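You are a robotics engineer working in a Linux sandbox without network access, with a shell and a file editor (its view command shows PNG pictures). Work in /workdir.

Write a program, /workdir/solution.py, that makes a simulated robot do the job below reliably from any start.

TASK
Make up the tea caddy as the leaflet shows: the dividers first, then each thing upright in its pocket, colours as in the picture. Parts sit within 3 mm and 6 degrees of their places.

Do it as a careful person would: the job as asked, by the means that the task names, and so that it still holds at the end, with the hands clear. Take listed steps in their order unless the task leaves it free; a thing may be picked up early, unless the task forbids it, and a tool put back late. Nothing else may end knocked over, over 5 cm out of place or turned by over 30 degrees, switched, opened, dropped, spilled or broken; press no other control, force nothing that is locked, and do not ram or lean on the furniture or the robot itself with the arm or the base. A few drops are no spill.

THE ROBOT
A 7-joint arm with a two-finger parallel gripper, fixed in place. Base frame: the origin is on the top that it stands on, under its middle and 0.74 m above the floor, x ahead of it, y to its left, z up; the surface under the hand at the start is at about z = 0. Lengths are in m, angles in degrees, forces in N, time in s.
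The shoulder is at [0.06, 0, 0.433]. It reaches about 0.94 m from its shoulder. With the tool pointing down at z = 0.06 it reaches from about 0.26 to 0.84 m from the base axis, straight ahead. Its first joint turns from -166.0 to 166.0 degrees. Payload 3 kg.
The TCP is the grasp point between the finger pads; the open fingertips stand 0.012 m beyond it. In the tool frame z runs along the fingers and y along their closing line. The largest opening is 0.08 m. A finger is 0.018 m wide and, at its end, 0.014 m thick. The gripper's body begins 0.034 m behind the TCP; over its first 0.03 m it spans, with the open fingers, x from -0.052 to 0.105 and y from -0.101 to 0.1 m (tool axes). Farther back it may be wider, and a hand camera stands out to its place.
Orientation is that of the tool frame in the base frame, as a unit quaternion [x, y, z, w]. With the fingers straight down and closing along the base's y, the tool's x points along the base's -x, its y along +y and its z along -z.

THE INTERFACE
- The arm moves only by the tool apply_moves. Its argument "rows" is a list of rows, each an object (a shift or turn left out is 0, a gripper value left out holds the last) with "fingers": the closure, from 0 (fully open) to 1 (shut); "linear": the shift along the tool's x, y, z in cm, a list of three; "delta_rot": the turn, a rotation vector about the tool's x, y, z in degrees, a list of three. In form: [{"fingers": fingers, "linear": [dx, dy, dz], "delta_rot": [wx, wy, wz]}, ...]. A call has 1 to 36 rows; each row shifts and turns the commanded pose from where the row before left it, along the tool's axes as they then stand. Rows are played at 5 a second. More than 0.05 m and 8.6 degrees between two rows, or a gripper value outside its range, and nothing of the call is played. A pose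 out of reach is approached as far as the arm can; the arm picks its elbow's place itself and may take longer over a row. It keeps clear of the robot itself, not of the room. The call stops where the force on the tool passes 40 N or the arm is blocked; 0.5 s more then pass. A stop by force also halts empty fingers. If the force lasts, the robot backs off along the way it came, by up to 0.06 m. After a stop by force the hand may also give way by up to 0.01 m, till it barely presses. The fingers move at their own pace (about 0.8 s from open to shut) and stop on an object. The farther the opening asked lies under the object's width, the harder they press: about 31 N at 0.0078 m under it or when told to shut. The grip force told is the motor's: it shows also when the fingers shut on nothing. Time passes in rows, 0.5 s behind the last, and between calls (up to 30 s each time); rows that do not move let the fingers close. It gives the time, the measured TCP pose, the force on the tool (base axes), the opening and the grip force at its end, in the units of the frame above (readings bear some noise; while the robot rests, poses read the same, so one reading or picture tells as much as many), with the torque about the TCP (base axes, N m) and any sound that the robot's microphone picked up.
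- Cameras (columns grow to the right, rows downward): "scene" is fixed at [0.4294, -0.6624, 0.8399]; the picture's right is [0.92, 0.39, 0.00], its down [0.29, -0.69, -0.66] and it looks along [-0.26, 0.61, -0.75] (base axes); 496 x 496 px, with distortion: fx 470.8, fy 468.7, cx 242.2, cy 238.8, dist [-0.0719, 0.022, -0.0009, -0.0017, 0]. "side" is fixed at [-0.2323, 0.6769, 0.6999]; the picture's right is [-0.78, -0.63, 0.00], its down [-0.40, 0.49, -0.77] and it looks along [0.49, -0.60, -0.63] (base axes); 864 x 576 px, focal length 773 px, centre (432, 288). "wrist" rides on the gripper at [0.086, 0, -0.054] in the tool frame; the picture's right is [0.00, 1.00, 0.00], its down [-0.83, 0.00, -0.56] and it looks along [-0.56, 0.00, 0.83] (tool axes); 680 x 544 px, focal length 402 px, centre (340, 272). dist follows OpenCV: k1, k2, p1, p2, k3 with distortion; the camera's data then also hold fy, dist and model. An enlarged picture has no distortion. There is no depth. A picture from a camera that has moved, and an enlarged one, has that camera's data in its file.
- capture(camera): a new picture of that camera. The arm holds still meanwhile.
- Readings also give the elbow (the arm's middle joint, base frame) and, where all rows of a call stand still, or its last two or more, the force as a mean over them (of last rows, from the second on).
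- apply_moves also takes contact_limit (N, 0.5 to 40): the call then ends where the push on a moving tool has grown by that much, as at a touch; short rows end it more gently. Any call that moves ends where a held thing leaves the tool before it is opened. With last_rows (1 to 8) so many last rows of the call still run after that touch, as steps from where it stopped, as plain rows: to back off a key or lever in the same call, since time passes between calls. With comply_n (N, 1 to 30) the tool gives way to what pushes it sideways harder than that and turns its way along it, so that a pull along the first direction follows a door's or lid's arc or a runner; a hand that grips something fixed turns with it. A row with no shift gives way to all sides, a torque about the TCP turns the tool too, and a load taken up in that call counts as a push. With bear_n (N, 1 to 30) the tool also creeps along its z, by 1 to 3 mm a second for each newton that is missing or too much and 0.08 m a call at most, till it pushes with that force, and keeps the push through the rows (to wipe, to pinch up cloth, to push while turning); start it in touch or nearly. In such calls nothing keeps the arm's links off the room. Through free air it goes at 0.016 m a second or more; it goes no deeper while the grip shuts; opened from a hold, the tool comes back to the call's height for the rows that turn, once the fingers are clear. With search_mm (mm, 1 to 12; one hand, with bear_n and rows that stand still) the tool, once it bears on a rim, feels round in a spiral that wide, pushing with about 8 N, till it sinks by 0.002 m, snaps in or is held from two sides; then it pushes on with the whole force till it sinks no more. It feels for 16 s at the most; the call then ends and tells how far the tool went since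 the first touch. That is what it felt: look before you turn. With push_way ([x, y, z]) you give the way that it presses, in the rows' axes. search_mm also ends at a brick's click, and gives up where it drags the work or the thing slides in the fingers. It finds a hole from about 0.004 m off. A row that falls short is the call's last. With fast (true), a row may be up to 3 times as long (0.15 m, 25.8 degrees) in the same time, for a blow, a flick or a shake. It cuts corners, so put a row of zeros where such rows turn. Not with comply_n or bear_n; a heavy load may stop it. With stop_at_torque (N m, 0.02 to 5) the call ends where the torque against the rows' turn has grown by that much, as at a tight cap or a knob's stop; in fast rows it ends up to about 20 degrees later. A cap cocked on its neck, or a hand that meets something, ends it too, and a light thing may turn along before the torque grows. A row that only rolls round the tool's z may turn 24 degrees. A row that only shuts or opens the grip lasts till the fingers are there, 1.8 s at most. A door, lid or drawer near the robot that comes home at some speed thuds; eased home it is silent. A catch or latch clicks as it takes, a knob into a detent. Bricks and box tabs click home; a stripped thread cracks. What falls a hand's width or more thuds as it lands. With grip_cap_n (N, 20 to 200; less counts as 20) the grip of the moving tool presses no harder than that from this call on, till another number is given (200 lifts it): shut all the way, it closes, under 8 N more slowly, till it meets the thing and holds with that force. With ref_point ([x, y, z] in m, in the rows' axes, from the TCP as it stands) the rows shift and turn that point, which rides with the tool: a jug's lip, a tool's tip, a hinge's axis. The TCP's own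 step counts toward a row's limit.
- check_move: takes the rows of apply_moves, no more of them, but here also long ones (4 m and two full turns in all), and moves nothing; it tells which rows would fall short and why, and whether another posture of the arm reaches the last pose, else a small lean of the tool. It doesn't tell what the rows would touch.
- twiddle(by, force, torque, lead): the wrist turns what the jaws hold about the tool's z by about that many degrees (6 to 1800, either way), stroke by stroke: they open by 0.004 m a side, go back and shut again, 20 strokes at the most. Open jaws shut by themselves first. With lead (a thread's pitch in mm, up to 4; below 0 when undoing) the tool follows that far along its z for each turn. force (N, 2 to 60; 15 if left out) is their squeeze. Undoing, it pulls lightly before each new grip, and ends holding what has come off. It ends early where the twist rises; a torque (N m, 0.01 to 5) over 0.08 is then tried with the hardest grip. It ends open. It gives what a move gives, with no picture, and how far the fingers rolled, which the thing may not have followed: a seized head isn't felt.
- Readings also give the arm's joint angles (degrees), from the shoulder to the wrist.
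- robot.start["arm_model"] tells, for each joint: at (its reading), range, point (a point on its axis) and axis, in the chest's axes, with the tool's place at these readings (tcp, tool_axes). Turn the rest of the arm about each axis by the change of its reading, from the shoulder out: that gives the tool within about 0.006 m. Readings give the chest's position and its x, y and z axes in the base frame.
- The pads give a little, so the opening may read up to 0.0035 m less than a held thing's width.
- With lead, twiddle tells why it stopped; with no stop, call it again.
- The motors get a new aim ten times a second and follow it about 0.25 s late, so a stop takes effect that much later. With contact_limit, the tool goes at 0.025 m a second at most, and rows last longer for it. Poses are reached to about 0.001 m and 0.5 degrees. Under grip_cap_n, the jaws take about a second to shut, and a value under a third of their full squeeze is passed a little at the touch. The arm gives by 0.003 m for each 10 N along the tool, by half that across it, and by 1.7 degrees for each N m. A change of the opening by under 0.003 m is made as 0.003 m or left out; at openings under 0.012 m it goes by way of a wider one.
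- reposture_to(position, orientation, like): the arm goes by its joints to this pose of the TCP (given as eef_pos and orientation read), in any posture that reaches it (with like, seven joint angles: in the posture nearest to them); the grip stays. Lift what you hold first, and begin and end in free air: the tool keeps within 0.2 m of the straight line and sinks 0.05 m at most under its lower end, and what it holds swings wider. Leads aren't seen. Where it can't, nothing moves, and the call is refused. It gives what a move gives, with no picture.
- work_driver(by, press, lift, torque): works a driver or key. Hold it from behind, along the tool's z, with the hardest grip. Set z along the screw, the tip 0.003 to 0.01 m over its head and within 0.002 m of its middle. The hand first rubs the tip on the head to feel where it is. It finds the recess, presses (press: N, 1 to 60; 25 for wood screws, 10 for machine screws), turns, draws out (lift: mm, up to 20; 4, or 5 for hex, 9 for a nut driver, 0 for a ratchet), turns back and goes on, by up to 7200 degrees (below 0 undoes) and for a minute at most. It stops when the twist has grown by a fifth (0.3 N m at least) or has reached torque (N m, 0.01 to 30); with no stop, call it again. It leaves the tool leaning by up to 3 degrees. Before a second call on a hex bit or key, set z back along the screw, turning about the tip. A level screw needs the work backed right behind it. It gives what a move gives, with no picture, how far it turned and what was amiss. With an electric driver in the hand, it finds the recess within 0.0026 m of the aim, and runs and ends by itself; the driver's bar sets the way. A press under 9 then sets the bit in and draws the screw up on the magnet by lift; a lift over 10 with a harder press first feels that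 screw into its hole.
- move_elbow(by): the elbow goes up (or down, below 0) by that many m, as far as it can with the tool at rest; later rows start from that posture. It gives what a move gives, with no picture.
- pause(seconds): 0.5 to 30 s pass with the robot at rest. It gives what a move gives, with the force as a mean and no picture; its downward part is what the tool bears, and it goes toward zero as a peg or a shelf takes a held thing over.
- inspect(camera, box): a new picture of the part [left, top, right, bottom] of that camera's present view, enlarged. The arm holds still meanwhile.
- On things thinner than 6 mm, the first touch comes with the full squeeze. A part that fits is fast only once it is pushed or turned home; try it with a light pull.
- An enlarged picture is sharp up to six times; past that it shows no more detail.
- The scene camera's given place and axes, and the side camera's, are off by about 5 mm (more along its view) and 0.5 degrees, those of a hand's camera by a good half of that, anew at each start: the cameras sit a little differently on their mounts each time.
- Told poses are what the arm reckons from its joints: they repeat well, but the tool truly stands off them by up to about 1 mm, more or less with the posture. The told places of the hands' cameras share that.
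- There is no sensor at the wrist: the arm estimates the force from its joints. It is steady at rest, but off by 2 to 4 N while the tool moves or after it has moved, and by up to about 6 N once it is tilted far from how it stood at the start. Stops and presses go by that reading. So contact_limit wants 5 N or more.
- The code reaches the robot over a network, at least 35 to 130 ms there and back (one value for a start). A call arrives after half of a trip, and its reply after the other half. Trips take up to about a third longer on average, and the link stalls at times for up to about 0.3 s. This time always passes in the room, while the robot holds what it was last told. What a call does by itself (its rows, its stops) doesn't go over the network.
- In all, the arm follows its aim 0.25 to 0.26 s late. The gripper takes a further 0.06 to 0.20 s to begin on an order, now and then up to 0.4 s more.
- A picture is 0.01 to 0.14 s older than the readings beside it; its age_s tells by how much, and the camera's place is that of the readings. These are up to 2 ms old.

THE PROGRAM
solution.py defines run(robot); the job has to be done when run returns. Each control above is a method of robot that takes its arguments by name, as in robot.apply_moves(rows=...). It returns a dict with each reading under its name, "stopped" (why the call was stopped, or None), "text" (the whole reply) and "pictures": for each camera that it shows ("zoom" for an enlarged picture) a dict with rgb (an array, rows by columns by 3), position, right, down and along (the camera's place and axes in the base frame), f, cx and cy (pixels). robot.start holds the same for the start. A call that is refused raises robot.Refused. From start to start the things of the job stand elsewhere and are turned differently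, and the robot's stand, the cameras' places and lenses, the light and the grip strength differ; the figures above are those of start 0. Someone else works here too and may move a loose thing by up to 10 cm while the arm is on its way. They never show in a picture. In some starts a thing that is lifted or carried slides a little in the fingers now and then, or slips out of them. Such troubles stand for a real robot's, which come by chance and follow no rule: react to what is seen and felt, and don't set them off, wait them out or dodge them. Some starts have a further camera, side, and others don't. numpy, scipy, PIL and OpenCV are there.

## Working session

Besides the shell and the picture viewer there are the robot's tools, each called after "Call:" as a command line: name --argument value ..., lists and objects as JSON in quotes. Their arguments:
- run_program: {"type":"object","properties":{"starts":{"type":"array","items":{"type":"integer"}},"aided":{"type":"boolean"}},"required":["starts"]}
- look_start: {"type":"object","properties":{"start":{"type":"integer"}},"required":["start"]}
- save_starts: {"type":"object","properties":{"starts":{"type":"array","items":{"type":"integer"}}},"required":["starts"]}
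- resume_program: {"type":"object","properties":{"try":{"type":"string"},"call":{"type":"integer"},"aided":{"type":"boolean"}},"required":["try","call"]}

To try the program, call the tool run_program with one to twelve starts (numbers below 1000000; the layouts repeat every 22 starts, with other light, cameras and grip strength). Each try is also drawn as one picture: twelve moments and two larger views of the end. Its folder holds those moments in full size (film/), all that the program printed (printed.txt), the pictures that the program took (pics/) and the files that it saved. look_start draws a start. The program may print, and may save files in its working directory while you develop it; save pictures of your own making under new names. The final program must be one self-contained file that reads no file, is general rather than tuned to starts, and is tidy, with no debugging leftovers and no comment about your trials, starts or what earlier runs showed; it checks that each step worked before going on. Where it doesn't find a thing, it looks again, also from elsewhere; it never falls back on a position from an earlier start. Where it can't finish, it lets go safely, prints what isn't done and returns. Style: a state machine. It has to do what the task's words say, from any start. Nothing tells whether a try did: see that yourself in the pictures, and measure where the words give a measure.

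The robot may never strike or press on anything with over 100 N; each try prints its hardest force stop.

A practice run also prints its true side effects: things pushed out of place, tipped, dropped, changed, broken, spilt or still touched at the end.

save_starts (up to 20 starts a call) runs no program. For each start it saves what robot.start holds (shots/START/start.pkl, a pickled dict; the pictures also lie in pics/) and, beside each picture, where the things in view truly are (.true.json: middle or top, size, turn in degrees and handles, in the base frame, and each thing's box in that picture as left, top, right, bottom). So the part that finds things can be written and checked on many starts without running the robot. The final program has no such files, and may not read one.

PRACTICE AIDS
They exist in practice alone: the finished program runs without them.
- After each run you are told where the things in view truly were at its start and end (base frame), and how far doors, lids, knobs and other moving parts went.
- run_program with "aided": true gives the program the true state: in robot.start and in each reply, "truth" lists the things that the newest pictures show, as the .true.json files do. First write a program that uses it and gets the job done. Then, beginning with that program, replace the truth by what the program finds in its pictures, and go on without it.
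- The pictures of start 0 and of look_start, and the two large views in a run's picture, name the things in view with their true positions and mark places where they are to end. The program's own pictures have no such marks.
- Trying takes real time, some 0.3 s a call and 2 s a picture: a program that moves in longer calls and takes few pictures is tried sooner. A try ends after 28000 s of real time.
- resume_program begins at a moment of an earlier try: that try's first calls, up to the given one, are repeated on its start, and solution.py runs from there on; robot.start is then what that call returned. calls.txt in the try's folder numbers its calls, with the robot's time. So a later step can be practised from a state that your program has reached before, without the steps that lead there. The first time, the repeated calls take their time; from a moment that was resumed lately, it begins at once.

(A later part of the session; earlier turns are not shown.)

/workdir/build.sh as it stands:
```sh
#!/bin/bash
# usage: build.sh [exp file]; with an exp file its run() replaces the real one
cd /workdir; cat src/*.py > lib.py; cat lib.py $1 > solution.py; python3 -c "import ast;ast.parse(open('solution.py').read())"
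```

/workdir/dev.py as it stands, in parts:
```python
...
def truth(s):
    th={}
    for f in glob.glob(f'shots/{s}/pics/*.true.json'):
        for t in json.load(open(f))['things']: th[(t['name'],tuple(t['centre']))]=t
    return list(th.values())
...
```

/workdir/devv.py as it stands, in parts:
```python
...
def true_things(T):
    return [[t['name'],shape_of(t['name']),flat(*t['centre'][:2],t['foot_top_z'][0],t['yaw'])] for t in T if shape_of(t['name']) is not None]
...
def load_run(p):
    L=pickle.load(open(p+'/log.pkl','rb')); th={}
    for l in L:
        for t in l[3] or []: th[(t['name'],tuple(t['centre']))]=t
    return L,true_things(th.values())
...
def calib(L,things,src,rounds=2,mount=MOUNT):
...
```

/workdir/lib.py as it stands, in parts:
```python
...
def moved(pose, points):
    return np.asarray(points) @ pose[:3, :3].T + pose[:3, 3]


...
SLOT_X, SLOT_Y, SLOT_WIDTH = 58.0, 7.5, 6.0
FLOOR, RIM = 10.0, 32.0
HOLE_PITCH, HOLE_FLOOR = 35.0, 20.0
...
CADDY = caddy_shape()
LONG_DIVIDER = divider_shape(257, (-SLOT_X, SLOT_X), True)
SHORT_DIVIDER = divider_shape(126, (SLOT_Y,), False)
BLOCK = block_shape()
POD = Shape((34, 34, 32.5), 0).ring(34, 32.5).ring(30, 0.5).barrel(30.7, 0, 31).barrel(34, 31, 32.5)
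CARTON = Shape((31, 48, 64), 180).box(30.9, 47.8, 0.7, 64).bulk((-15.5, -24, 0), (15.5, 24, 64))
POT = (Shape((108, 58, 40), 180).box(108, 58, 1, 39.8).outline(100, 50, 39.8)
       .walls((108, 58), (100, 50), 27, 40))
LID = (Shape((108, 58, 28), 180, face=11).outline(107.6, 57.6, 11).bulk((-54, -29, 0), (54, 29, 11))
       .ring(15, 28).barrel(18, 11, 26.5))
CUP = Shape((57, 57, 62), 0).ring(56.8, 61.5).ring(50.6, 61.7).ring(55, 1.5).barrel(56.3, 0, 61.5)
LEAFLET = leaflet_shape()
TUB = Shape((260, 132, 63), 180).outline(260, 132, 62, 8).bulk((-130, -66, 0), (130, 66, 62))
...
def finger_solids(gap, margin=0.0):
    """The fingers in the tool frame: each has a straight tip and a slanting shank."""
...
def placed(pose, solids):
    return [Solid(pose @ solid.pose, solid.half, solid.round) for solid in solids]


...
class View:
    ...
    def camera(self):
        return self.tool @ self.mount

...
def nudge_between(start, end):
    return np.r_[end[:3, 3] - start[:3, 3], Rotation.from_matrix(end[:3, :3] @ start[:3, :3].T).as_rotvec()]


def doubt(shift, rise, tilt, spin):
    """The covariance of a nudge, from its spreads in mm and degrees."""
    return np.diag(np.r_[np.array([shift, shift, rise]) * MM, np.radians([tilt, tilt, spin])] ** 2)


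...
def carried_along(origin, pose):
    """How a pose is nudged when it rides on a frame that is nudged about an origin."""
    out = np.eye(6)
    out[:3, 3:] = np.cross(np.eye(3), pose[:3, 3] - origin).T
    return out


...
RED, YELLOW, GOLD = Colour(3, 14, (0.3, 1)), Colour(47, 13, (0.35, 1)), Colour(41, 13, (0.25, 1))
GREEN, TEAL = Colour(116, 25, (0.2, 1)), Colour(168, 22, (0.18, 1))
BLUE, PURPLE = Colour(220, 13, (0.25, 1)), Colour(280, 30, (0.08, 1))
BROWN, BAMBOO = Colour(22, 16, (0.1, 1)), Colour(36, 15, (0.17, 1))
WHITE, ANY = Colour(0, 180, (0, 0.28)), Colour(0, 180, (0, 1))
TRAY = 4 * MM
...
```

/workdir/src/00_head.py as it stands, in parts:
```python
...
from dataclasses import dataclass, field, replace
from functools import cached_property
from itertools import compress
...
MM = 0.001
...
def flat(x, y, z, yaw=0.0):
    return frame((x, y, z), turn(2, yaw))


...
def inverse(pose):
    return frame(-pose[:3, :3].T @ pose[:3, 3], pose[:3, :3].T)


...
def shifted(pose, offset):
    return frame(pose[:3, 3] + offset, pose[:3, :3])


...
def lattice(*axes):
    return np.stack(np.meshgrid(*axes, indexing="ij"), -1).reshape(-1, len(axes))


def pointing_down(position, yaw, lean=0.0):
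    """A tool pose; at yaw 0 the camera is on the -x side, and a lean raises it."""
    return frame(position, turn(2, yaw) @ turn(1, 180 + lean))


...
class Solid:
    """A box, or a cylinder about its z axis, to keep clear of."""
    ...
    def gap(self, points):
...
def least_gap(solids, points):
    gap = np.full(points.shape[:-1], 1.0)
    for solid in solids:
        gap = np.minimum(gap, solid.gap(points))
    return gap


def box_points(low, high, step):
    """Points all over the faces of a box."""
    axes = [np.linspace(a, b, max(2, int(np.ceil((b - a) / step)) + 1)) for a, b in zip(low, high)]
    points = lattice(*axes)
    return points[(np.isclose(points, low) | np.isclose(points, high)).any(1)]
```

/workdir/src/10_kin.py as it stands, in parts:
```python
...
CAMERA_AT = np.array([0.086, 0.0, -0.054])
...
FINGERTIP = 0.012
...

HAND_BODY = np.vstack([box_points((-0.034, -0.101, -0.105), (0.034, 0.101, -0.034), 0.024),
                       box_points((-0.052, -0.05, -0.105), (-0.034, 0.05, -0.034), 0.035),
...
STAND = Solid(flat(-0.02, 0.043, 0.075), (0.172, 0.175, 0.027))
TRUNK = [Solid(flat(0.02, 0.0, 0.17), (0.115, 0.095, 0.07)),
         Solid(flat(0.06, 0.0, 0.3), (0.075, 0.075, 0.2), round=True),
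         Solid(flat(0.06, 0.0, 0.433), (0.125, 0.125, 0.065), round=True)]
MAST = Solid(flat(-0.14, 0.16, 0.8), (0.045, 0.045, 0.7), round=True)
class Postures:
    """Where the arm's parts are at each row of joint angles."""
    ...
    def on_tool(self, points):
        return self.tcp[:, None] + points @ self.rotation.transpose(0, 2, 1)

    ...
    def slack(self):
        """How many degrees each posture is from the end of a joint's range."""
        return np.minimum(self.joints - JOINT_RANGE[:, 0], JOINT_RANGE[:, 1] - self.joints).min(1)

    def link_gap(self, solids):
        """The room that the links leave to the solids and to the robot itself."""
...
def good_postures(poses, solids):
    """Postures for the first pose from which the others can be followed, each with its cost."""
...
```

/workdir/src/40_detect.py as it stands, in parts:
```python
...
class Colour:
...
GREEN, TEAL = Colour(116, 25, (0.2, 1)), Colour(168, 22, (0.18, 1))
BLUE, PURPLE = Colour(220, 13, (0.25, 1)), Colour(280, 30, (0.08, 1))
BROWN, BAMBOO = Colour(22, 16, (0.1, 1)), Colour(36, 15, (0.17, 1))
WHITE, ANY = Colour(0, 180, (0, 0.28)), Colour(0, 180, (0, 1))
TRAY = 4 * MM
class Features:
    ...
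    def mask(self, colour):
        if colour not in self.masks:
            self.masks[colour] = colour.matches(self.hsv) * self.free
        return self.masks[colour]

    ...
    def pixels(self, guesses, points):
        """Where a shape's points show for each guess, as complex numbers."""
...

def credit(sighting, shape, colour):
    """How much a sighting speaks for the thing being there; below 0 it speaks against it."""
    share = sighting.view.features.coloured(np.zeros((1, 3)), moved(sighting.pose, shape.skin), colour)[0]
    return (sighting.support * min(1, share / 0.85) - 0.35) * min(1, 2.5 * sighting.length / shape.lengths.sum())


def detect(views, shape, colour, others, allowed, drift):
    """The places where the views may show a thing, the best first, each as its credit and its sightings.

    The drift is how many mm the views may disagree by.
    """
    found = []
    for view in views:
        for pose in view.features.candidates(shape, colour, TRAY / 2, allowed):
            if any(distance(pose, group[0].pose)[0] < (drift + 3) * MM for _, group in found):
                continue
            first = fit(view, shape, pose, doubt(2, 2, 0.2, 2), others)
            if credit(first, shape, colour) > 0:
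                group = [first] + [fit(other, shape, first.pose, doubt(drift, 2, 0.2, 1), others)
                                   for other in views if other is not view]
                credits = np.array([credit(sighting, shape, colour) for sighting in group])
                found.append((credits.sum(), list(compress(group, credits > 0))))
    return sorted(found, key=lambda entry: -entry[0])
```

```bash
cd /workdir && python3 - <<'EOF'
s=open('src/40_detect.py').read()
i=s.index('def credit('); j=s.index('def detect(')
s=s[:i]+'''def credit(sighting, shape, colour):
    """How much a sighting speaks for the thing being there; below 0 it speaks against it."""
    features, skin = sighting.view.features, moved(sighting.pose, shape.skin)
    index = features.index(features.pixels(np.zeros((1, 3)), skin))
    shown = features.free[index]
    share = features.mask(colour)[index].sum() / max(shown.sum(), 1)
    weight = min(1, 2.5 * sighting.length / shape.lengths.sum(), 2 * shown.mean())
    return (sighting.support * min(1, share / 0.85) - 0.35) * weight


'''+s[j:]
s=s.replace("Colour(280, 30, (0.08, 1))","Colour(290, 35, (0.07, 1))").replace("Colour(0, 180, (0, 0.28))","Colour(0, 180, (0, 0.35))").replace("[:1500]","[:5000]")
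open('src/40_detect.py','w').write(s)
EOF
./build.sh; python3 tdet.py | sed 's/([^)]*)//g'; python3 - <<'EOF'
from devv import *
# which pose source is steadier?
for src in ('cam','tcp'):
    out=[]
    for p in sorted(glob.glob('runs/011_*'))[:5]:
        L,T=load_run(p); m,th,S=calib(L,T,src,3)
        for l in range(len(L)):
            N=np.zeros((6,6));b=np.zeros(6)
            for g,t in zip(S,th):
                for s in g:
                    if np.array_equal(s.view.image,L[l][2]['rgb']):
                        A=carried_along(np.r_[s.view.camera[:2,3],0.02],t[2]); N+=A.T@s.normal@A; b+=A.T@(s.normal@nudge_between(t[2],s.pose)+s.moment)
            out.append(np.linalg.solve(N+np.linalg.inv(doubt(3,3,0.1,1)),b)*U)
    print(src,np.std(out,0))
EOF
```

```text
24 7s tea c 1.5; leafl 1.5/0.1 ; tub 0.6/0.3 ; pod b 0.8/0.2; sugar 0.9; sugar 1.6; long  1.0; short 0.7; short 0.6; tea c 1.2; tea c 0.8; break 1.4; camom 2.0; mint  1.5; jasmi 1.2; gold  1.1; purpl 0.6; teal  1.1
25 7s tea c 1.8/1.0; leafl 1.5 ; tub 0.4 ; pod b 1.2/0.2; sugar 0.8; sugar 1.6/0.4; long  1.3/0.2; short 1.0/0.3; short 0.8/0.3; tea c 0.9; tea c 0.8; break 1.2/0.0; camom 1.4; mint  0.8; jasmi 1.2; gold  0.7; purpl 1.2; teal  1.4
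28 6s tea c 0.8; leafl 0.7/0.4 ; tub 0.3/0.2 ; pod b 0.8; sugar 0.9/0.2; sugar 1.9/0.3; long  1.2/0.1; short 0.9/0.0; short 0.8/0.0; tea c 0.4; tea c 0.4; break 0.4/0.0; camom 0.8; mint  0.3; jasmi 0.6; gold  0.3; purpl 0.5; teal coffee pod MISSING
29 6s tea c 1.5; leafl 1.5/0.3 ; tub 0.8 ; pod b 0.8/0.1; sugar 0.8; sugar 1.6/0.5; long  1.1/0.2; short 0.6; short 0.6; tea c 0.9; tea c 0.7; break 1.1; camom 2.0; mint  1.3; jasmi 1.2; gold  1.2; purpl 0.6; teal  0.5
31 6s tea c 1.5; leafl 1.3 ; tub 0.6/0.2 ; pod b 1.1/0.0; sugar 0.9; sugar 1.5/0.0; long  1.2/0.3; short 0.9; short 0.8/0.3; tea c 0.7; tea c 0.7; break 0.8; camom 1.5; mint  0.9; jasmi 1.0; gold  0.8; purpl 0.7; teal  0.6
36 7s tea c 1.4/0.1; leafl 1.1/0.5 ; tub 0.6 ; pod b 1.2/0.1; sugar 1.3/0.0; sugar 2.1/0.1; long  1.4/0.3; short 1.2/0.5; short 1.1/0.5; tea c 0.6; tea c 0.5; break 0.7; camom 1.6; mint  1.0; jasmi 0.8; gold  0.8; purpl 0.3; teal  0.7
39 6s tea c 0.8; leafl 0.9 ; tub 0.6/0.0 ; pod b 0.8; sugar 0.5; sugar 1.4/0.2; long  1.1/0.1; short 0.6; short 0.4; tea c 0.5; tea c 0.4; break 0.7; camom 1.2; mint  0.5; jasmi 0.7; gold  0.7; purpl 0.6; teal  0.4
43 6s tea c 1.7; leafl 1.1/0.1 ; tub 0.6 ; pod b 1.2; sugar 1.3; sugar 2.1/0.6; long  1.4; short 1.2; short 1.0; tea c 0.9; tea c 0.6; break 0.7; camom 1.4; mint  0.9/0.1; jasmi 0.8; gold  0.8; purpl 0.6; teal  0.4
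cam [0.34 0.43 0.52 0.09 0.06 0.02]
tcp [0.35 0.43 0.52 0.1  0.06 0.05]
```

```bash
cd /workdir && cat > src/50_plan.py <<'EOF'
# ---------------------------------------------------------------- planning

TABLE = Solid(flat(0, 0, TRAY - 0.5), (3, 3, 0.5))
ROBOT = [STAND, MAST] + TRUNK
CARRY_HEIGHT = 0.09
JOINT_WEIGHT = np.array([0.6, 0.8, 0.6, 0.6, 0.7, 0.7, 0.25])


@dataclass(eq=False)
class Grip:
    """A tool pose in a part's frame, with the openings that go with it."""
    tool: np.ndarray
    ready: float
    asked: float
    held: float
    loose: float
    cost: float


def grips(spots, yaws, leans, held, ready, loose, asked=0.0, cost=0.0):
    """Grips at spots of a part; places and openings in mm."""
    openings = np.array([ready, asked, held, loose]) * MM
    return [Grip(pointing_down(np.array(spot) * MM, yaw, lean), *openings, cost + 4 * max(lean, -1.5 * lean))
            for spot in spots for yaw in yaws for lean in leans]


ALL_ROUND, LENGTHWISE, CROSSWISE = range(0, 360, 15), (90, -90), (0, 180)
LEANS = (0, 12, -12, 24, -22, 34)
GRIPS = {
    LONG_DIVIDER: grips([(0, 0, 22)], CROSSWISE, LEANS, 4.2, 26, 18),
    SHORT_DIVIDER: grips([(-9, 0, 22)], CROSSWISE, LEANS, 4.2, 26, 18),
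    BLOCK: grips([(0, 0, 36)], LENGTHWISE, LEANS[:3], 38.2, 56, 52)
    + grips([(0, 0, 37)], CROSSWISE, LEANS[:3], 47, 64, 56, cost=60),
    POD: grips([(0, 0, 32)], ALL_ROUND, LEANS, 32.5, 50, 42),
    CARTON: grips([(0, 0, 58)], CROSSWISE, LEANS, 47, 64, 56)
    + grips([(0, 0, 65)], LENGTHWISE, LEANS, 30, 44, 38, cost=120),
    POT: grips([(0, 0, 43)], LENGTHWISE, LEANS[:3], 73.6, 56, 62, asked=80)
    + grips([(52, 0, 43), (-52, 0, 43)], LENGTHWISE, LEANS[:3], 3.9, 20, 14, cost=200),
    LID: grips([(0, 0, 27)], range(0, 360, 30), LEANS[:4], 17, 36, 28),
    CUP: grips([(0, 0, 60)], ALL_ROUND, LEANS, 55.5, 74, 64),
    CADDY: grips([(0, 64, 32), (0, -64, 32)], CROSSWISE, LEANS, 8.8, 30, 24),
}


def turns_of(shape):
    """The turns about its upright axis that leave a shape as it was."""
    return [flat(0, 0, 0, yaw) for yaw in (range(0, 360, shape.period) if shape.period else ALL_ROUND)]


def surface_points(solids, step):
    points = []
    for solid in solids:
        local = box_points(-np.array(solid.half), solid.half, step)
        if solid.round:
            local[:, :2] *= np.minimum(1, solid.half[0] / (np.hypot(local[:, 0], local[:, 1]) + 1e-9))[:, None]
        points.append(moved(solid.pose, local))
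    return np.vstack(points)


@cache
def finger_points(opening):
    return surface_points(finger_solids(opening), 4.5 * MM)


def hand_cost(pose, opening, obstacles, own):
    """What it costs to bring the hand straight down to a pose; infinite where it would touch something."""
    near = [solid for solid in obstacles + ROBOT if solid.gap(pose[:3, 3]) < 0.17]
    fingers = least_gap(near + [TABLE], moved(pose, finger_points(opening))).min()
    body = moved(pose, HAND_BODY)
    body = least_gap(near + own + [TABLE], np.vstack([body, body + 0.04 * Z])).min()
    if fingers < 1.5 * MM or body < 6 * MM:
        return np.inf
    return 25 * max(7 - fingers / MM, 0) + 6 * max(20 - body / MM, 0)


@dataclass(eq=False)
class Station:
    """A tool pose with the pose above it, and the postures up there that can go down to it."""
    pose: np.ndarray
    above: np.ndarray
    postures: np.ndarray
    costs: np.ndarray

    def nearest(self, joints, count):
        """The best postures to go to from these joint angles, and what each costs."""
        costs = self.costs + np.linalg.norm((self.postures - joints) * JOINT_WEIGHT, axis=1)
        order = np.argsort(costs)[:count]
        return self.postures[order], costs[order]


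class Site:
    """The surroundings of one place where the hand is to work."""

    def __init__(self, obstacles, own, foot):
        self.obstacles, self.own = obstacles, own
        self.rise = max(CARRY_HEIGHT - foot, 0.06)
        self.tall = [solid for solid in obstacles if solid.pose[2, 3] > 0.09]
        self.known = {}

    def station(self, pose, opening):
        key = (opening, *pose.round(4).flat)
        if key not in self.known:
            self.known[key] = self.work_out(pose, opening)
        return self.known[key]

    def work_out(self, pose, opening):
        cost = hand_cost(pose, opening, self.obstacles, self.own)
        if np.isinf(cost):
            return None
        above = shifted(pose, self.rise * Z)
        postures, costs = good_postures([above, pose], self.tall)
        return Station(pose, above, postures, costs + cost) if len(costs) else None


def best_transfer(options, start, target, turns, pick, put, joints):
    """The grip, station and postures that take a part from its start pose to its target most easily."""
    best = (np.inf, None)
    for grip in sorted(options, key=lambda option: option.cost):
        if grip.cost + 60 > best[0]:
            break
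        first = pick.station(start @ grip.tool, grip.ready)
        if first is None:
            continue
        postures, costs = first.nearest(joints, 40)
        costs = grip.cost + 0.25 * costs + 0.75 * np.sort(first.costs)[:0].sum()
        costs = grip.cost + first.costs + 0.2 * np.linalg.norm((first.postures - joints) * JOINT_WEIGHT, axis=1)
        if costs.min() > best[0]:
            continue
        for second in filter(None, (put.station(target @ spin @ grip.tool, grip.loose) for spin in turns)):
            between = np.linalg.norm((first.postures[:, None] - second.postures) * JOINT_WEIGHT, axis=2)
            totals = costs + (between + second.costs).min(1)
            if totals.min() < best[0]:
                best = (totals.min(), (grip, replace(first, costs=totals)))
    return best[1]


def route(start, goal, obstacles, load, most_tilt):
    """A posture to pass on the way between two postures, such that the hand and its load stay clear."""
    points = np.vstack([HAND_OUTLINE, load])
    tall = [solid for solid in obstacles if solid.pose[2, 3] > 0.09]
    low = [solid for solid in obstacles if solid.pose[2, 3] <= 0.09]

    def room(arm):
        world = arm.on_tool(points)
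        gaps = np.minimum(least_gap(tall + ROBOT, world), world[..., 2] - TRAY)
        down = world[..., 2] < 0.11
        gaps[down] = np.minimum(gaps[down], least_gap(low, world[down]))
        return np.minimum(gaps.min(1), arm.link_gap(tall) + 0.008)

    ends = Postures([start, goal])
    shares = np.linspace(0, 1, 16)[:, None]
    whole = np.linspace(0, 1, 32)
    first, last = room(ends) - 2 * MM
    wanted = np.minimum(0.018, np.minimum(first + 0.1 * whole, last + 0.1 * (1 - whole)))
    upright = ends.rotation[0].T @ Z
    most_tilt = max(most_tilt, np.degrees(np.arccos(np.clip((ends.rotation[1] @ upright)[2], -1, 1))) + 10)
    random = np.random.default_rng(0)
    for count, scatter in ((1, 0), (40, 8), (60, 15), (80, 25), (120, 35)):
        vias = start + random.uniform(0.5 - scatter / 70, 0.5 + scatter / 70, (count, 1)) * (goal - start)
        vias = vias + scatter * (random.normal(size=(count, 7)) - (0, 0.5, 0, 0.3, 0, 0, 0))
        paths = np.concatenate([start + shares * (vias - start)[:, None],
                                vias[:, None] + shares * (goal - vias)[:, None]], 1)
        arm = Postures(paths.reshape(-1, 7))
        tilts = np.degrees(np.arccos(np.clip((arm.rotation @ upright)[:, 2], -1, 1))).reshape(count, -1).max(1)
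        fine = (tilts < most_tilt) & (Postures(vias).slack() > 3)
        if not fine.any():
            continue
        vias, paths, tilts = vias[fine], paths[fine], tilts[fine]
        fine = (room(Postures(paths.reshape(-1, 7))).reshape(len(vias), -1) >= wanted).all(1)
        lengths = np.linalg.norm(np.diff(paths, axis=1) * JOINT_WEIGHT, axis=2).sum(1)
        if fine.any():
            return [vias[fine][np.argmin((lengths + tilts)[fine])]] if scatter else []
    return None


def looking_down(camera, yaw, lean):
    """The tool pose that has the camera at a place."""
    pose = pointing_down((0, 0, 0), yaw, lean)
    return shifted(pose, np.asarray(camera) - pose[:3, :3] @ CAMERA_AT)


EOF
python3 - <<'EOF'
s=open('/workdir/src/50_plan.py').read()
s=s.replace("""        postures, costs = first.nearest(joints, 40)
        costs = grip.cost + 0.25 * costs + 0.75 * np.sort(first.costs)[:0].sum()
""","")
open('/workdir/src/50_plan.py','w').write(s)
s=open('/workdir/src/10_kin.py').read()
i=s.index('HAND_BODY = '); j=s.index('STAND = ')
s=s[:i]+'''HAND_BOXES = [((-0.034, -0.101, -0.105), (0.034, 0.101, -0.034)),
              ((-0.052, -0.05, -0.105), (-0.034, 0.05, -0.034)),
              ((0.06, -0.026, -0.09), (0.108, 0.026, -0.034))]
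HAND_BODY = np.vstack([box_points(low, high, 0.014) for low, high in HAND_BOXES])
HAND_OUTLINE = np.vstack([box_points(low, high, 0.04) for low, high in HAND_BOXES]
                         + [lattice([-0.009, 0.009], [-0.054, -0.025, 0, 0.025, 0.054], [FINGERTIP])])
'''+s[j:]
open('/workdir/src/10_kin.py','w').write(s)
s=open('/workdir/src/00_head.py').read().replace("from functools import cached_property","from functools import cache, cached_property"); open('/workdir/src/00_head.py','w').write(s)
EOF
cat > src/60_parts.py <<'EOF'
# ------------------------------------------------------------------- parts

BACK_ROW, FRONT_ROW = 34.75, -27.25
LID_PLUG = 5.0


@dataclass(eq=False)
class Thing:
    """Something on the table.  A part of the caddy has a place, in the frame of what holds it there."""
    name: str
    shape: Shape
    colour: Colour
    holder: "Thing" = None
    place: np.ndarray = None
    depth: float = (RIM - FLOOR) * MM
    pose: np.ndarray = None
    facing_known: bool = False
    seated: bool = False
    setbacks: int = 0

    @property
    def target(self):
        return self.holder.pose @ self.place

    @property
    def solids(self):
        return [] if self.pose is None else placed(self.pose, self.shape.solids)


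def leaflet_parts(caddy):
    """The parts in the order of the leaflet's steps."""
    def part(name, shape, colour, x, y, z=FLOOR, yaw=0.0, holder=caddy, depth=RIM - FLOOR):
        return Thing(name, shape, colour, holder, flat(x * MM, y * MM, z * MM, yaw), depth * MM)

    block = part("pod block", BLOCK, BROWN, 0, BACK_ROW)
    pot = part("sugar pot", POT, WHITE, 0, FRONT_ROW)
    pods = [part(f"{name} pod", POD, colour, x, 0, HOLE_FLOOR, holder=block, depth=34 - HOLE_FLOOR)
            for name, colour, x in (("gold", GOLD, -HOLE_PITCH), ("purple", PURPLE, 0), ("teal", TEAL, HOLE_PITCH))]
    cartons = [part(f"{name} carton", CARTON, colour, x, BACK_ROW) for name, colour, x in
               (("red", RED, -108.7), ("yellow", YELLOW, -76.8), ("blue", BLUE, 108.7), ("green", GREEN, 76.8))]
    return [part("long divider", LONG_DIVIDER, BAMBOO, 0, SLOT_Y),
            part("left divider", SHORT_DIVIDER, BAMBOO, -SLOT_X, 0, yaw=90),
            part("right divider", SHORT_DIVIDER, BAMBOO, SLOT_X, 0, yaw=90),
            block, *pods, *cartons, pot,
            part("lid", LID, BAMBOO, 0, 0, 40 - LID_PLUG, holder=pot, depth=LID_PLUG),
            part("left cup", CUP, WHITE, -92.75, FRONT_ROW), part("right cup", CUP, WHITE, 92.75, FRONT_ROW)]


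EOF
./build.sh; cat > tplan.py <<'EOF'
from devv import *
import time,sys
NM={'red':'breakfast tea carton','yellow':'camomile tea carton','green':'mint tea carton','blue':'jasmine tea carton','gold':'gold coffee pod','purple':'purple coffee pod','teal':'teal coffee pod','long':'long divider','pod':'pod block','sugar':'sugar pot','lid':'sugar pot lid'}
def world(s,dx=0):
    T=true_things(truth(s)); caddy=Thing('caddy',CADDY,BROWN); P=leaflet_parts(caddy)
    def take(n):
        for t in T:
            if t[0]==n: T.remove(t) if False else None; t[0]='x'; return t[2]
    caddy.pose=take('tea caddy')
    for p in P:
        w=p.name.split(); p.pose=take(NM.get(w[0]) or ('tea cup' if w[1]=='cup' else 'short divider'))
    Y=P[8].pose; F=Y@flat(0,0,-0.004,90)   # layout frame from the yellow carton
    if s==8: F=flat(0.37,-0.059,0,0); P[6].pose=flat(0.11,-0.25,0,0)
    leaf=Thing('leaflet',LEAFLET,ANY,pose=F@flat(0.07,0.2,0,-90)); tub=Thing('tub',TUB,TEAL,pose=F@flat(-0.073,-0.33,0,0))
    caddy.pose=shifted(caddy.pose,F[:3,0]*dx)
    return caddy,P,[leaf,tub]
def bound(t): return t.solids if t.shape is LEAFLET else [Solid(shifted(t.pose,t.shape.size[2]/2*Z),t.shape.size/2,t.shape.period==0)]
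if __name__=='__main__':
  for s in map(int,sys.argv[2:]):
    caddy,P,F=world(s,float(sys.argv[1])); q=np.array([0,0,0,100,0,60,0.]); out=[]; t0=time.time()
    for p in P:
        oth=[t for t in [caddy]+P+F if t is not p]; obs=[x for t in oth for x in t.solids]
        pick=Site(obs,p.solids,p.pose[2,3]); put=Site(obs,placed(p.target,p.shape.solids),p.target[2,3])
        r=best_transfer(GRIPS[p.shape],p.pose,p.target,turns_of(p.shape),pick,put,q)
        if r is None: out.append(p.name[:4]+' NONE'); p.pose=p.target; continue
        g,st=r; q1=st.postures[st.costs.argmin()]; B=[x for t in oth for x in bound(t)]
        r1=route(q,q1,B+bound(p),np.empty((0,3)),180)
        S=[x for x in (put.station(p.target@sp@g.tool,g.loose) for sp in turns_of(p.shape)) if x]
        S=min(S,key=lambda x:x.nearest(q1,1)[1][0]); q=S.nearest(q1,1)[0][0]
        r2=route(q1,q,B,moved(inverse(g.tool),surface_points(p.shape.solids,0.03)),25)
        f=lambda r:'X' if r is None else str(len(r))
        out.append('%s %.0f L%.0f %s%s'%(p.name[:3],st.costs.min(),-np.degrees(np.arcsin(-g.tool[2,0])),f(r1),f(r2))); p.pose=p.target
    print(s,'%.0fs'%(time.time()-t0),'; '.join(out),flush=True)
EOF
python3 tplan.py 0 0 2 3 6 7 14
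```

```text
0 15s lon 133 L-0 11; lef 224 L-0 00; rig 332 L-0 00; pod 87 L-0 00; gol 162 L-0 11; pur 186 L-0 11; tea 244 L12 00; red 205 L12 11; yel 237 L12 11; blu 164 L-0 10; gre 153 L-0 01; sug 373 L-0 01; lid 234 L12 01; lef 278 L-0 01; rig 477 L-0 11
2 11s long NONE; lef 228 L-0 00; rig 367 L-0 00; pod 114 L-0 00; gol 229 L-0 00; pur 335 L-12 01; teal NONE; red 260 L12 11; yel 266 L12 11; blu 232 L-0 00; gree NONE; sug 323 L-0 01; lid 259 L12 11; lef 357 L-0 11; righ NONE
3 14s lon 96 L-0 11; lef 226 L-0 01; rig 170 L-0 10; pod 148 L-0 00; gol 196 L12 01; pur 267 L-0 11; teal NONE; red 137 L-0 01; yel 181 L-0 01; blu 131 L-0 00; gre 154 L-0 11; sug 289 L-0 01; lid 84 L12 00; lef 341 L-0 01; rig 312 L-0 01
6 13s lon 136 L12 10; lef 207 L-0 00; rig 243 L-0 10; pod 257 L-12 00; gol 312 L12 10; pur 255 L12 01; tea 178 L-0 00; red 205 L12 01; yel 226 L-0 01; blu 51 L-0 00; gre 113 L-0 01; sug 391 L-12 01; lid 120 L12 01; lef 285 L-0 01; rig 193 L-0 01
7 11s lon 97 L-0 10; lef 250 L-0 00; rig 253 L-0 00; pod 158 L12 00; gold NONE; pur 159 L-0 00; teal NONE; red 149 L12 01; yel 225 L-0 00; blu 220 L-0 10; gre 176 L-0 11; sug 158 L-0 01; lid 165 L-0 11; lef 473 L-0 01; rig 405 L-0 01
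14 10s lon 132 L-0 00; lef 215 L-0 00; rig 372 L-0 00; pod 97 L-0 00; gold NONE; pur 171 L-0 00; tea 106 L-0 00; red 283 L12 01; yel 249 L12 01; blu 310 L-0 11; gre 226 L-0 01; sug 311 L-0 01; lid 233 L12 01; lef 273 L-0 11; righ NONE
```

```bash
cd /workdir && python3 - <<'EOF'
s=open('src/50_plan.py').read()
s=s.replace("POD: grips([(0, 0, 32)], ALL_ROUND, LEANS, 32.5, 50, 42),","POD: grips([(0, 0, 33)], ALL_ROUND, LEANS, 32.5, 48, 42)\n    + grips([(0, 0, 37.5)], ALL_ROUND, LEANS, 32.5, 44, 42, cost=100),")
s=s.replace("body < 6 * MM","body < 4.5 * MM")
open('src/50_plan.py','w').write(s)
s=open('tplan.py').read()
s=s.replace("if r is None: out.append(p.name[:4]+' NONE');","if r is None: out.append(p.name[:4]+' NONE pick %d put %d'%(sum(pick.station(p.pose@g.tool,g.ready) is not None for g in GRIPS[p.shape]),sum(put.station(p.target@g.tool,g.loose) is not None for g in GRIPS[p.shape])));")
open('tplan.py','w').write(s)
EOF
./build.sh; (python3 tplan.py 0 0 1 2 3 4 5 6 7 8 9 10 > /tmp/p1 &  python3 tplan.py 0 11 12 13 14 15 16 17 18 19 20 21 > /tmp/p2; wait); cat /tmp/p1 /tmp/p2 | python3 -c "
import sys
for l in sys.stdin:
    h,*_=l.split(); it=l.split(' ',2)[2].strip().split('; ')
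    print(h,[x for x in it if 'NONE' in x or 'X' in x or int(x.split()[1])>400])"
```

```text
0 ['rig 477 L-0 11']
1 ['yel 240 L-0 0X', 'rig 422 L-0 11']
2 ['long NONE pick 8 put 0', 'gree NONE pick 9 put 9', 'righ NONE pick 141 put 0']
3 []
4 ['red 189 L12 1X']
5 ['righ NONE pick 141 put 0']
6 []
7 ['teal NONE pick 0 put 101', 'lef 473 L-0 01', 'rig 405 L-0 01']
8 ['purp NONE pick 0 put 110']
9 ['sug 491 L-12 01']
10 ['purp NONE pick 0 put 104']
11 ['rig 455 L-0 01']
12 []
13 ['lef 554 L-0 0X']
14 ['righ NONE pick 142 put 0']
15 []
16 ['left NONE pick 121 put 0']
17 ['sug 433 L-12 01', 'left NONE pick 124 put 0']
18 ['rig 413 L-0 11']
19 ['left NONE pick 22 put 4', 'righ NONE pick 128 put 0']
20 ['righ NONE pick 128 put 0']
21 ['red 481 L34 11', 'yel 568 L24 11']
```

```bash
cd /workdir && ls -la . src exp runs && cat build.sh && wc -l src/*.py
```

```text
.:
total 240
drwxr-xr-x  9 agent agent  4096 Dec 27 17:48 .
drwxr-xr-x 22 root  root   4096 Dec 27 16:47 ..
-rw-r--r--  1 agent agent  1942 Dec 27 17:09 ba.py
-rw-r--r--  1 agent agent   766 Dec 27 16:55 body.py
-rwxr-xr-x  1 agent agent   218 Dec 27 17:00 build.sh
-rw-r--r--  1 agent agent  1970 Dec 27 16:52 dev.py
-rw-r--r--  1 agent agent  2241 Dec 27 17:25 devv.py
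-rw-r--r--  1 agent agent  5028 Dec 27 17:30 dims.py
drwxr-xr-x  2 agent agent  4096 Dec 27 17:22 exp
-rw-r--r--  1 agent agent  1518 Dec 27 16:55 explib.py
-rw-r--r--  1 agent agent  1473 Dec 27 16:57 kin.py
-rw-r--r--  1 agent agent 47546 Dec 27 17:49 lib.py
-rw-r--r--  1 agent agent   649 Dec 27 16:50 mont.py
drwxr-xr-x  2 agent agent  4096 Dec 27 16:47 pics
drwxr-xr-x 20 agent agent  4096 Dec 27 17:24 runs
drwxr-xr-x 30 agent agent  4096 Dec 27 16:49 shots
-rw-r--r--  1 agent agent 47546 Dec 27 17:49 solution.py
drwxr-xr-x  2 agent agent  4096 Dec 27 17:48 src
drwxr-xr-x  3 agent agent  4096 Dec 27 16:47 start0
-rw-r--r--  1 agent agent   694 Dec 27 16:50 summ.py
-rw-r--r--  1 agent agent 45107 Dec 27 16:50 summ.txt
-rw-r--r--  1 agent agent   891 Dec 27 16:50 summ2.py
-rw-r--r--  1 agent agent  1685 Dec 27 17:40 tdet.py
-rw-r--r--  1 agent agent  2534 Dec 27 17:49 tplan.py
drwxr-xr-x  2 agent agent  4096 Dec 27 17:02 v

exp:
total 32
drwxr-xr-x 2 agent agent 4096 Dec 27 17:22 .
drwxr-xr-x 9 agent agent 4096 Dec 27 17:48 ..
-rw-r--r-- 1 agent agent 2208 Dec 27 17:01 common.py
-rw-r--r-- 1 agent agent 2364 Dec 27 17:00 e1.py
-rw-r--r-- 1 agent agent 1228 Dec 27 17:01 e2.py
-rw-r--r-- 1 agent agent 2510 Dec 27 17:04 e3.py
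-rw-r--r-- 1 agent agent 1706 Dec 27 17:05 e4.py
-rw-r--r-- 1 agent agent  976 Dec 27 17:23 e5.py

runs:
total 80
drwxr-xr-x 20 agent agent 4096 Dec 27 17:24 .
drwxr-xr-x  9 agent agent 4096 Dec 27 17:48 ..
drwxr-xr-x  4 agent agent 4096 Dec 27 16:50 003_start0
drwxr-xr-x  4 agent agent 4096 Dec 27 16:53 004_start0
drwxr-xr-x  4 agent agent 4096 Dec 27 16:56 005_start0
drwxr-xr-x  4 agent agent 4096 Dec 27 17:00 006_start0
drwxr-xr-x  4 agent agent 4096 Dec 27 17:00 006_start3
drwxr-xr-x  4 agent agent 4096 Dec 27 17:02 007_start3
drwxr-xr-x  4 agent agent 4096 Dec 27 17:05 008_start0
drwxr-xr-x  4 agent agent 4096 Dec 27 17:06 009_start0
drwxr-xr-x  4 agent agent 4096 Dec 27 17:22 010_start22
drwxr-xr-x  4 agent agent 4096 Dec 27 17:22 010_start28
drwxr-xr-x  4 agent agent 4096 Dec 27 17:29 011_start24
drwxr-xr-x  4 agent agent 4096 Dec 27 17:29 011_start25
drwxr-xr-x  4 agent agent 4096 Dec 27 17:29 011_start28
drwxr-xr-x  4 agent agent 4096 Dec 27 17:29 011_start29
drwxr-xr-x  4 agent agent 4096 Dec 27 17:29 011_start31
drwxr-xr-x  4 agent agent 4096 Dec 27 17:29 011_start36
drwxr-xr-x  4 agent agent 4096 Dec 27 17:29 011_start39
drwxr-xr-x  4 agent agent 4096 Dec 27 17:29 011_start43

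src:
total 68
drwxr-xr-x 2 agent agent  4096 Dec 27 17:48 .
drwxr-xr-x 9 agent agent  4096 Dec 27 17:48 ..
-rw-r--r-- 1 agent agent  3539 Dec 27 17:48 00_head.py
-rw-r--r-- 1 agent agent  6383 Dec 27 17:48 10_kin.py
-rw-r--r-- 1 agent agent  6947 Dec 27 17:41 20_shapes.py
-rw-r--r-- 1 agent agent 12556 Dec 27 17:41 30_vision.py
-rw-r--r-- 1 agent agent  8231 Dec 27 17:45 40_detect.py
-rw-r--r-- 1 agent agent  7904 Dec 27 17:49 50_plan.py
-rw-r--r-- 1 agent agent  1986 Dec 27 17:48 60_parts.py
#!/bin/bash
# usage: build.sh [exp file]; with an exp file its run() replaces the real one
cd /workdir; cat src/*.py > lib.py; cat lib.py $1 > solution.py; python3 -c "import ast;ast.parse(open('solution.py').read())"
  122 src/00_head.py
  127 src/10_kin.py
  151 src/20_shapes.py
  254 src/30_vision.py
  150 src/40_detect.py
  180 src/50_plan.py
   48 src/60_parts.py
 1032 total
```

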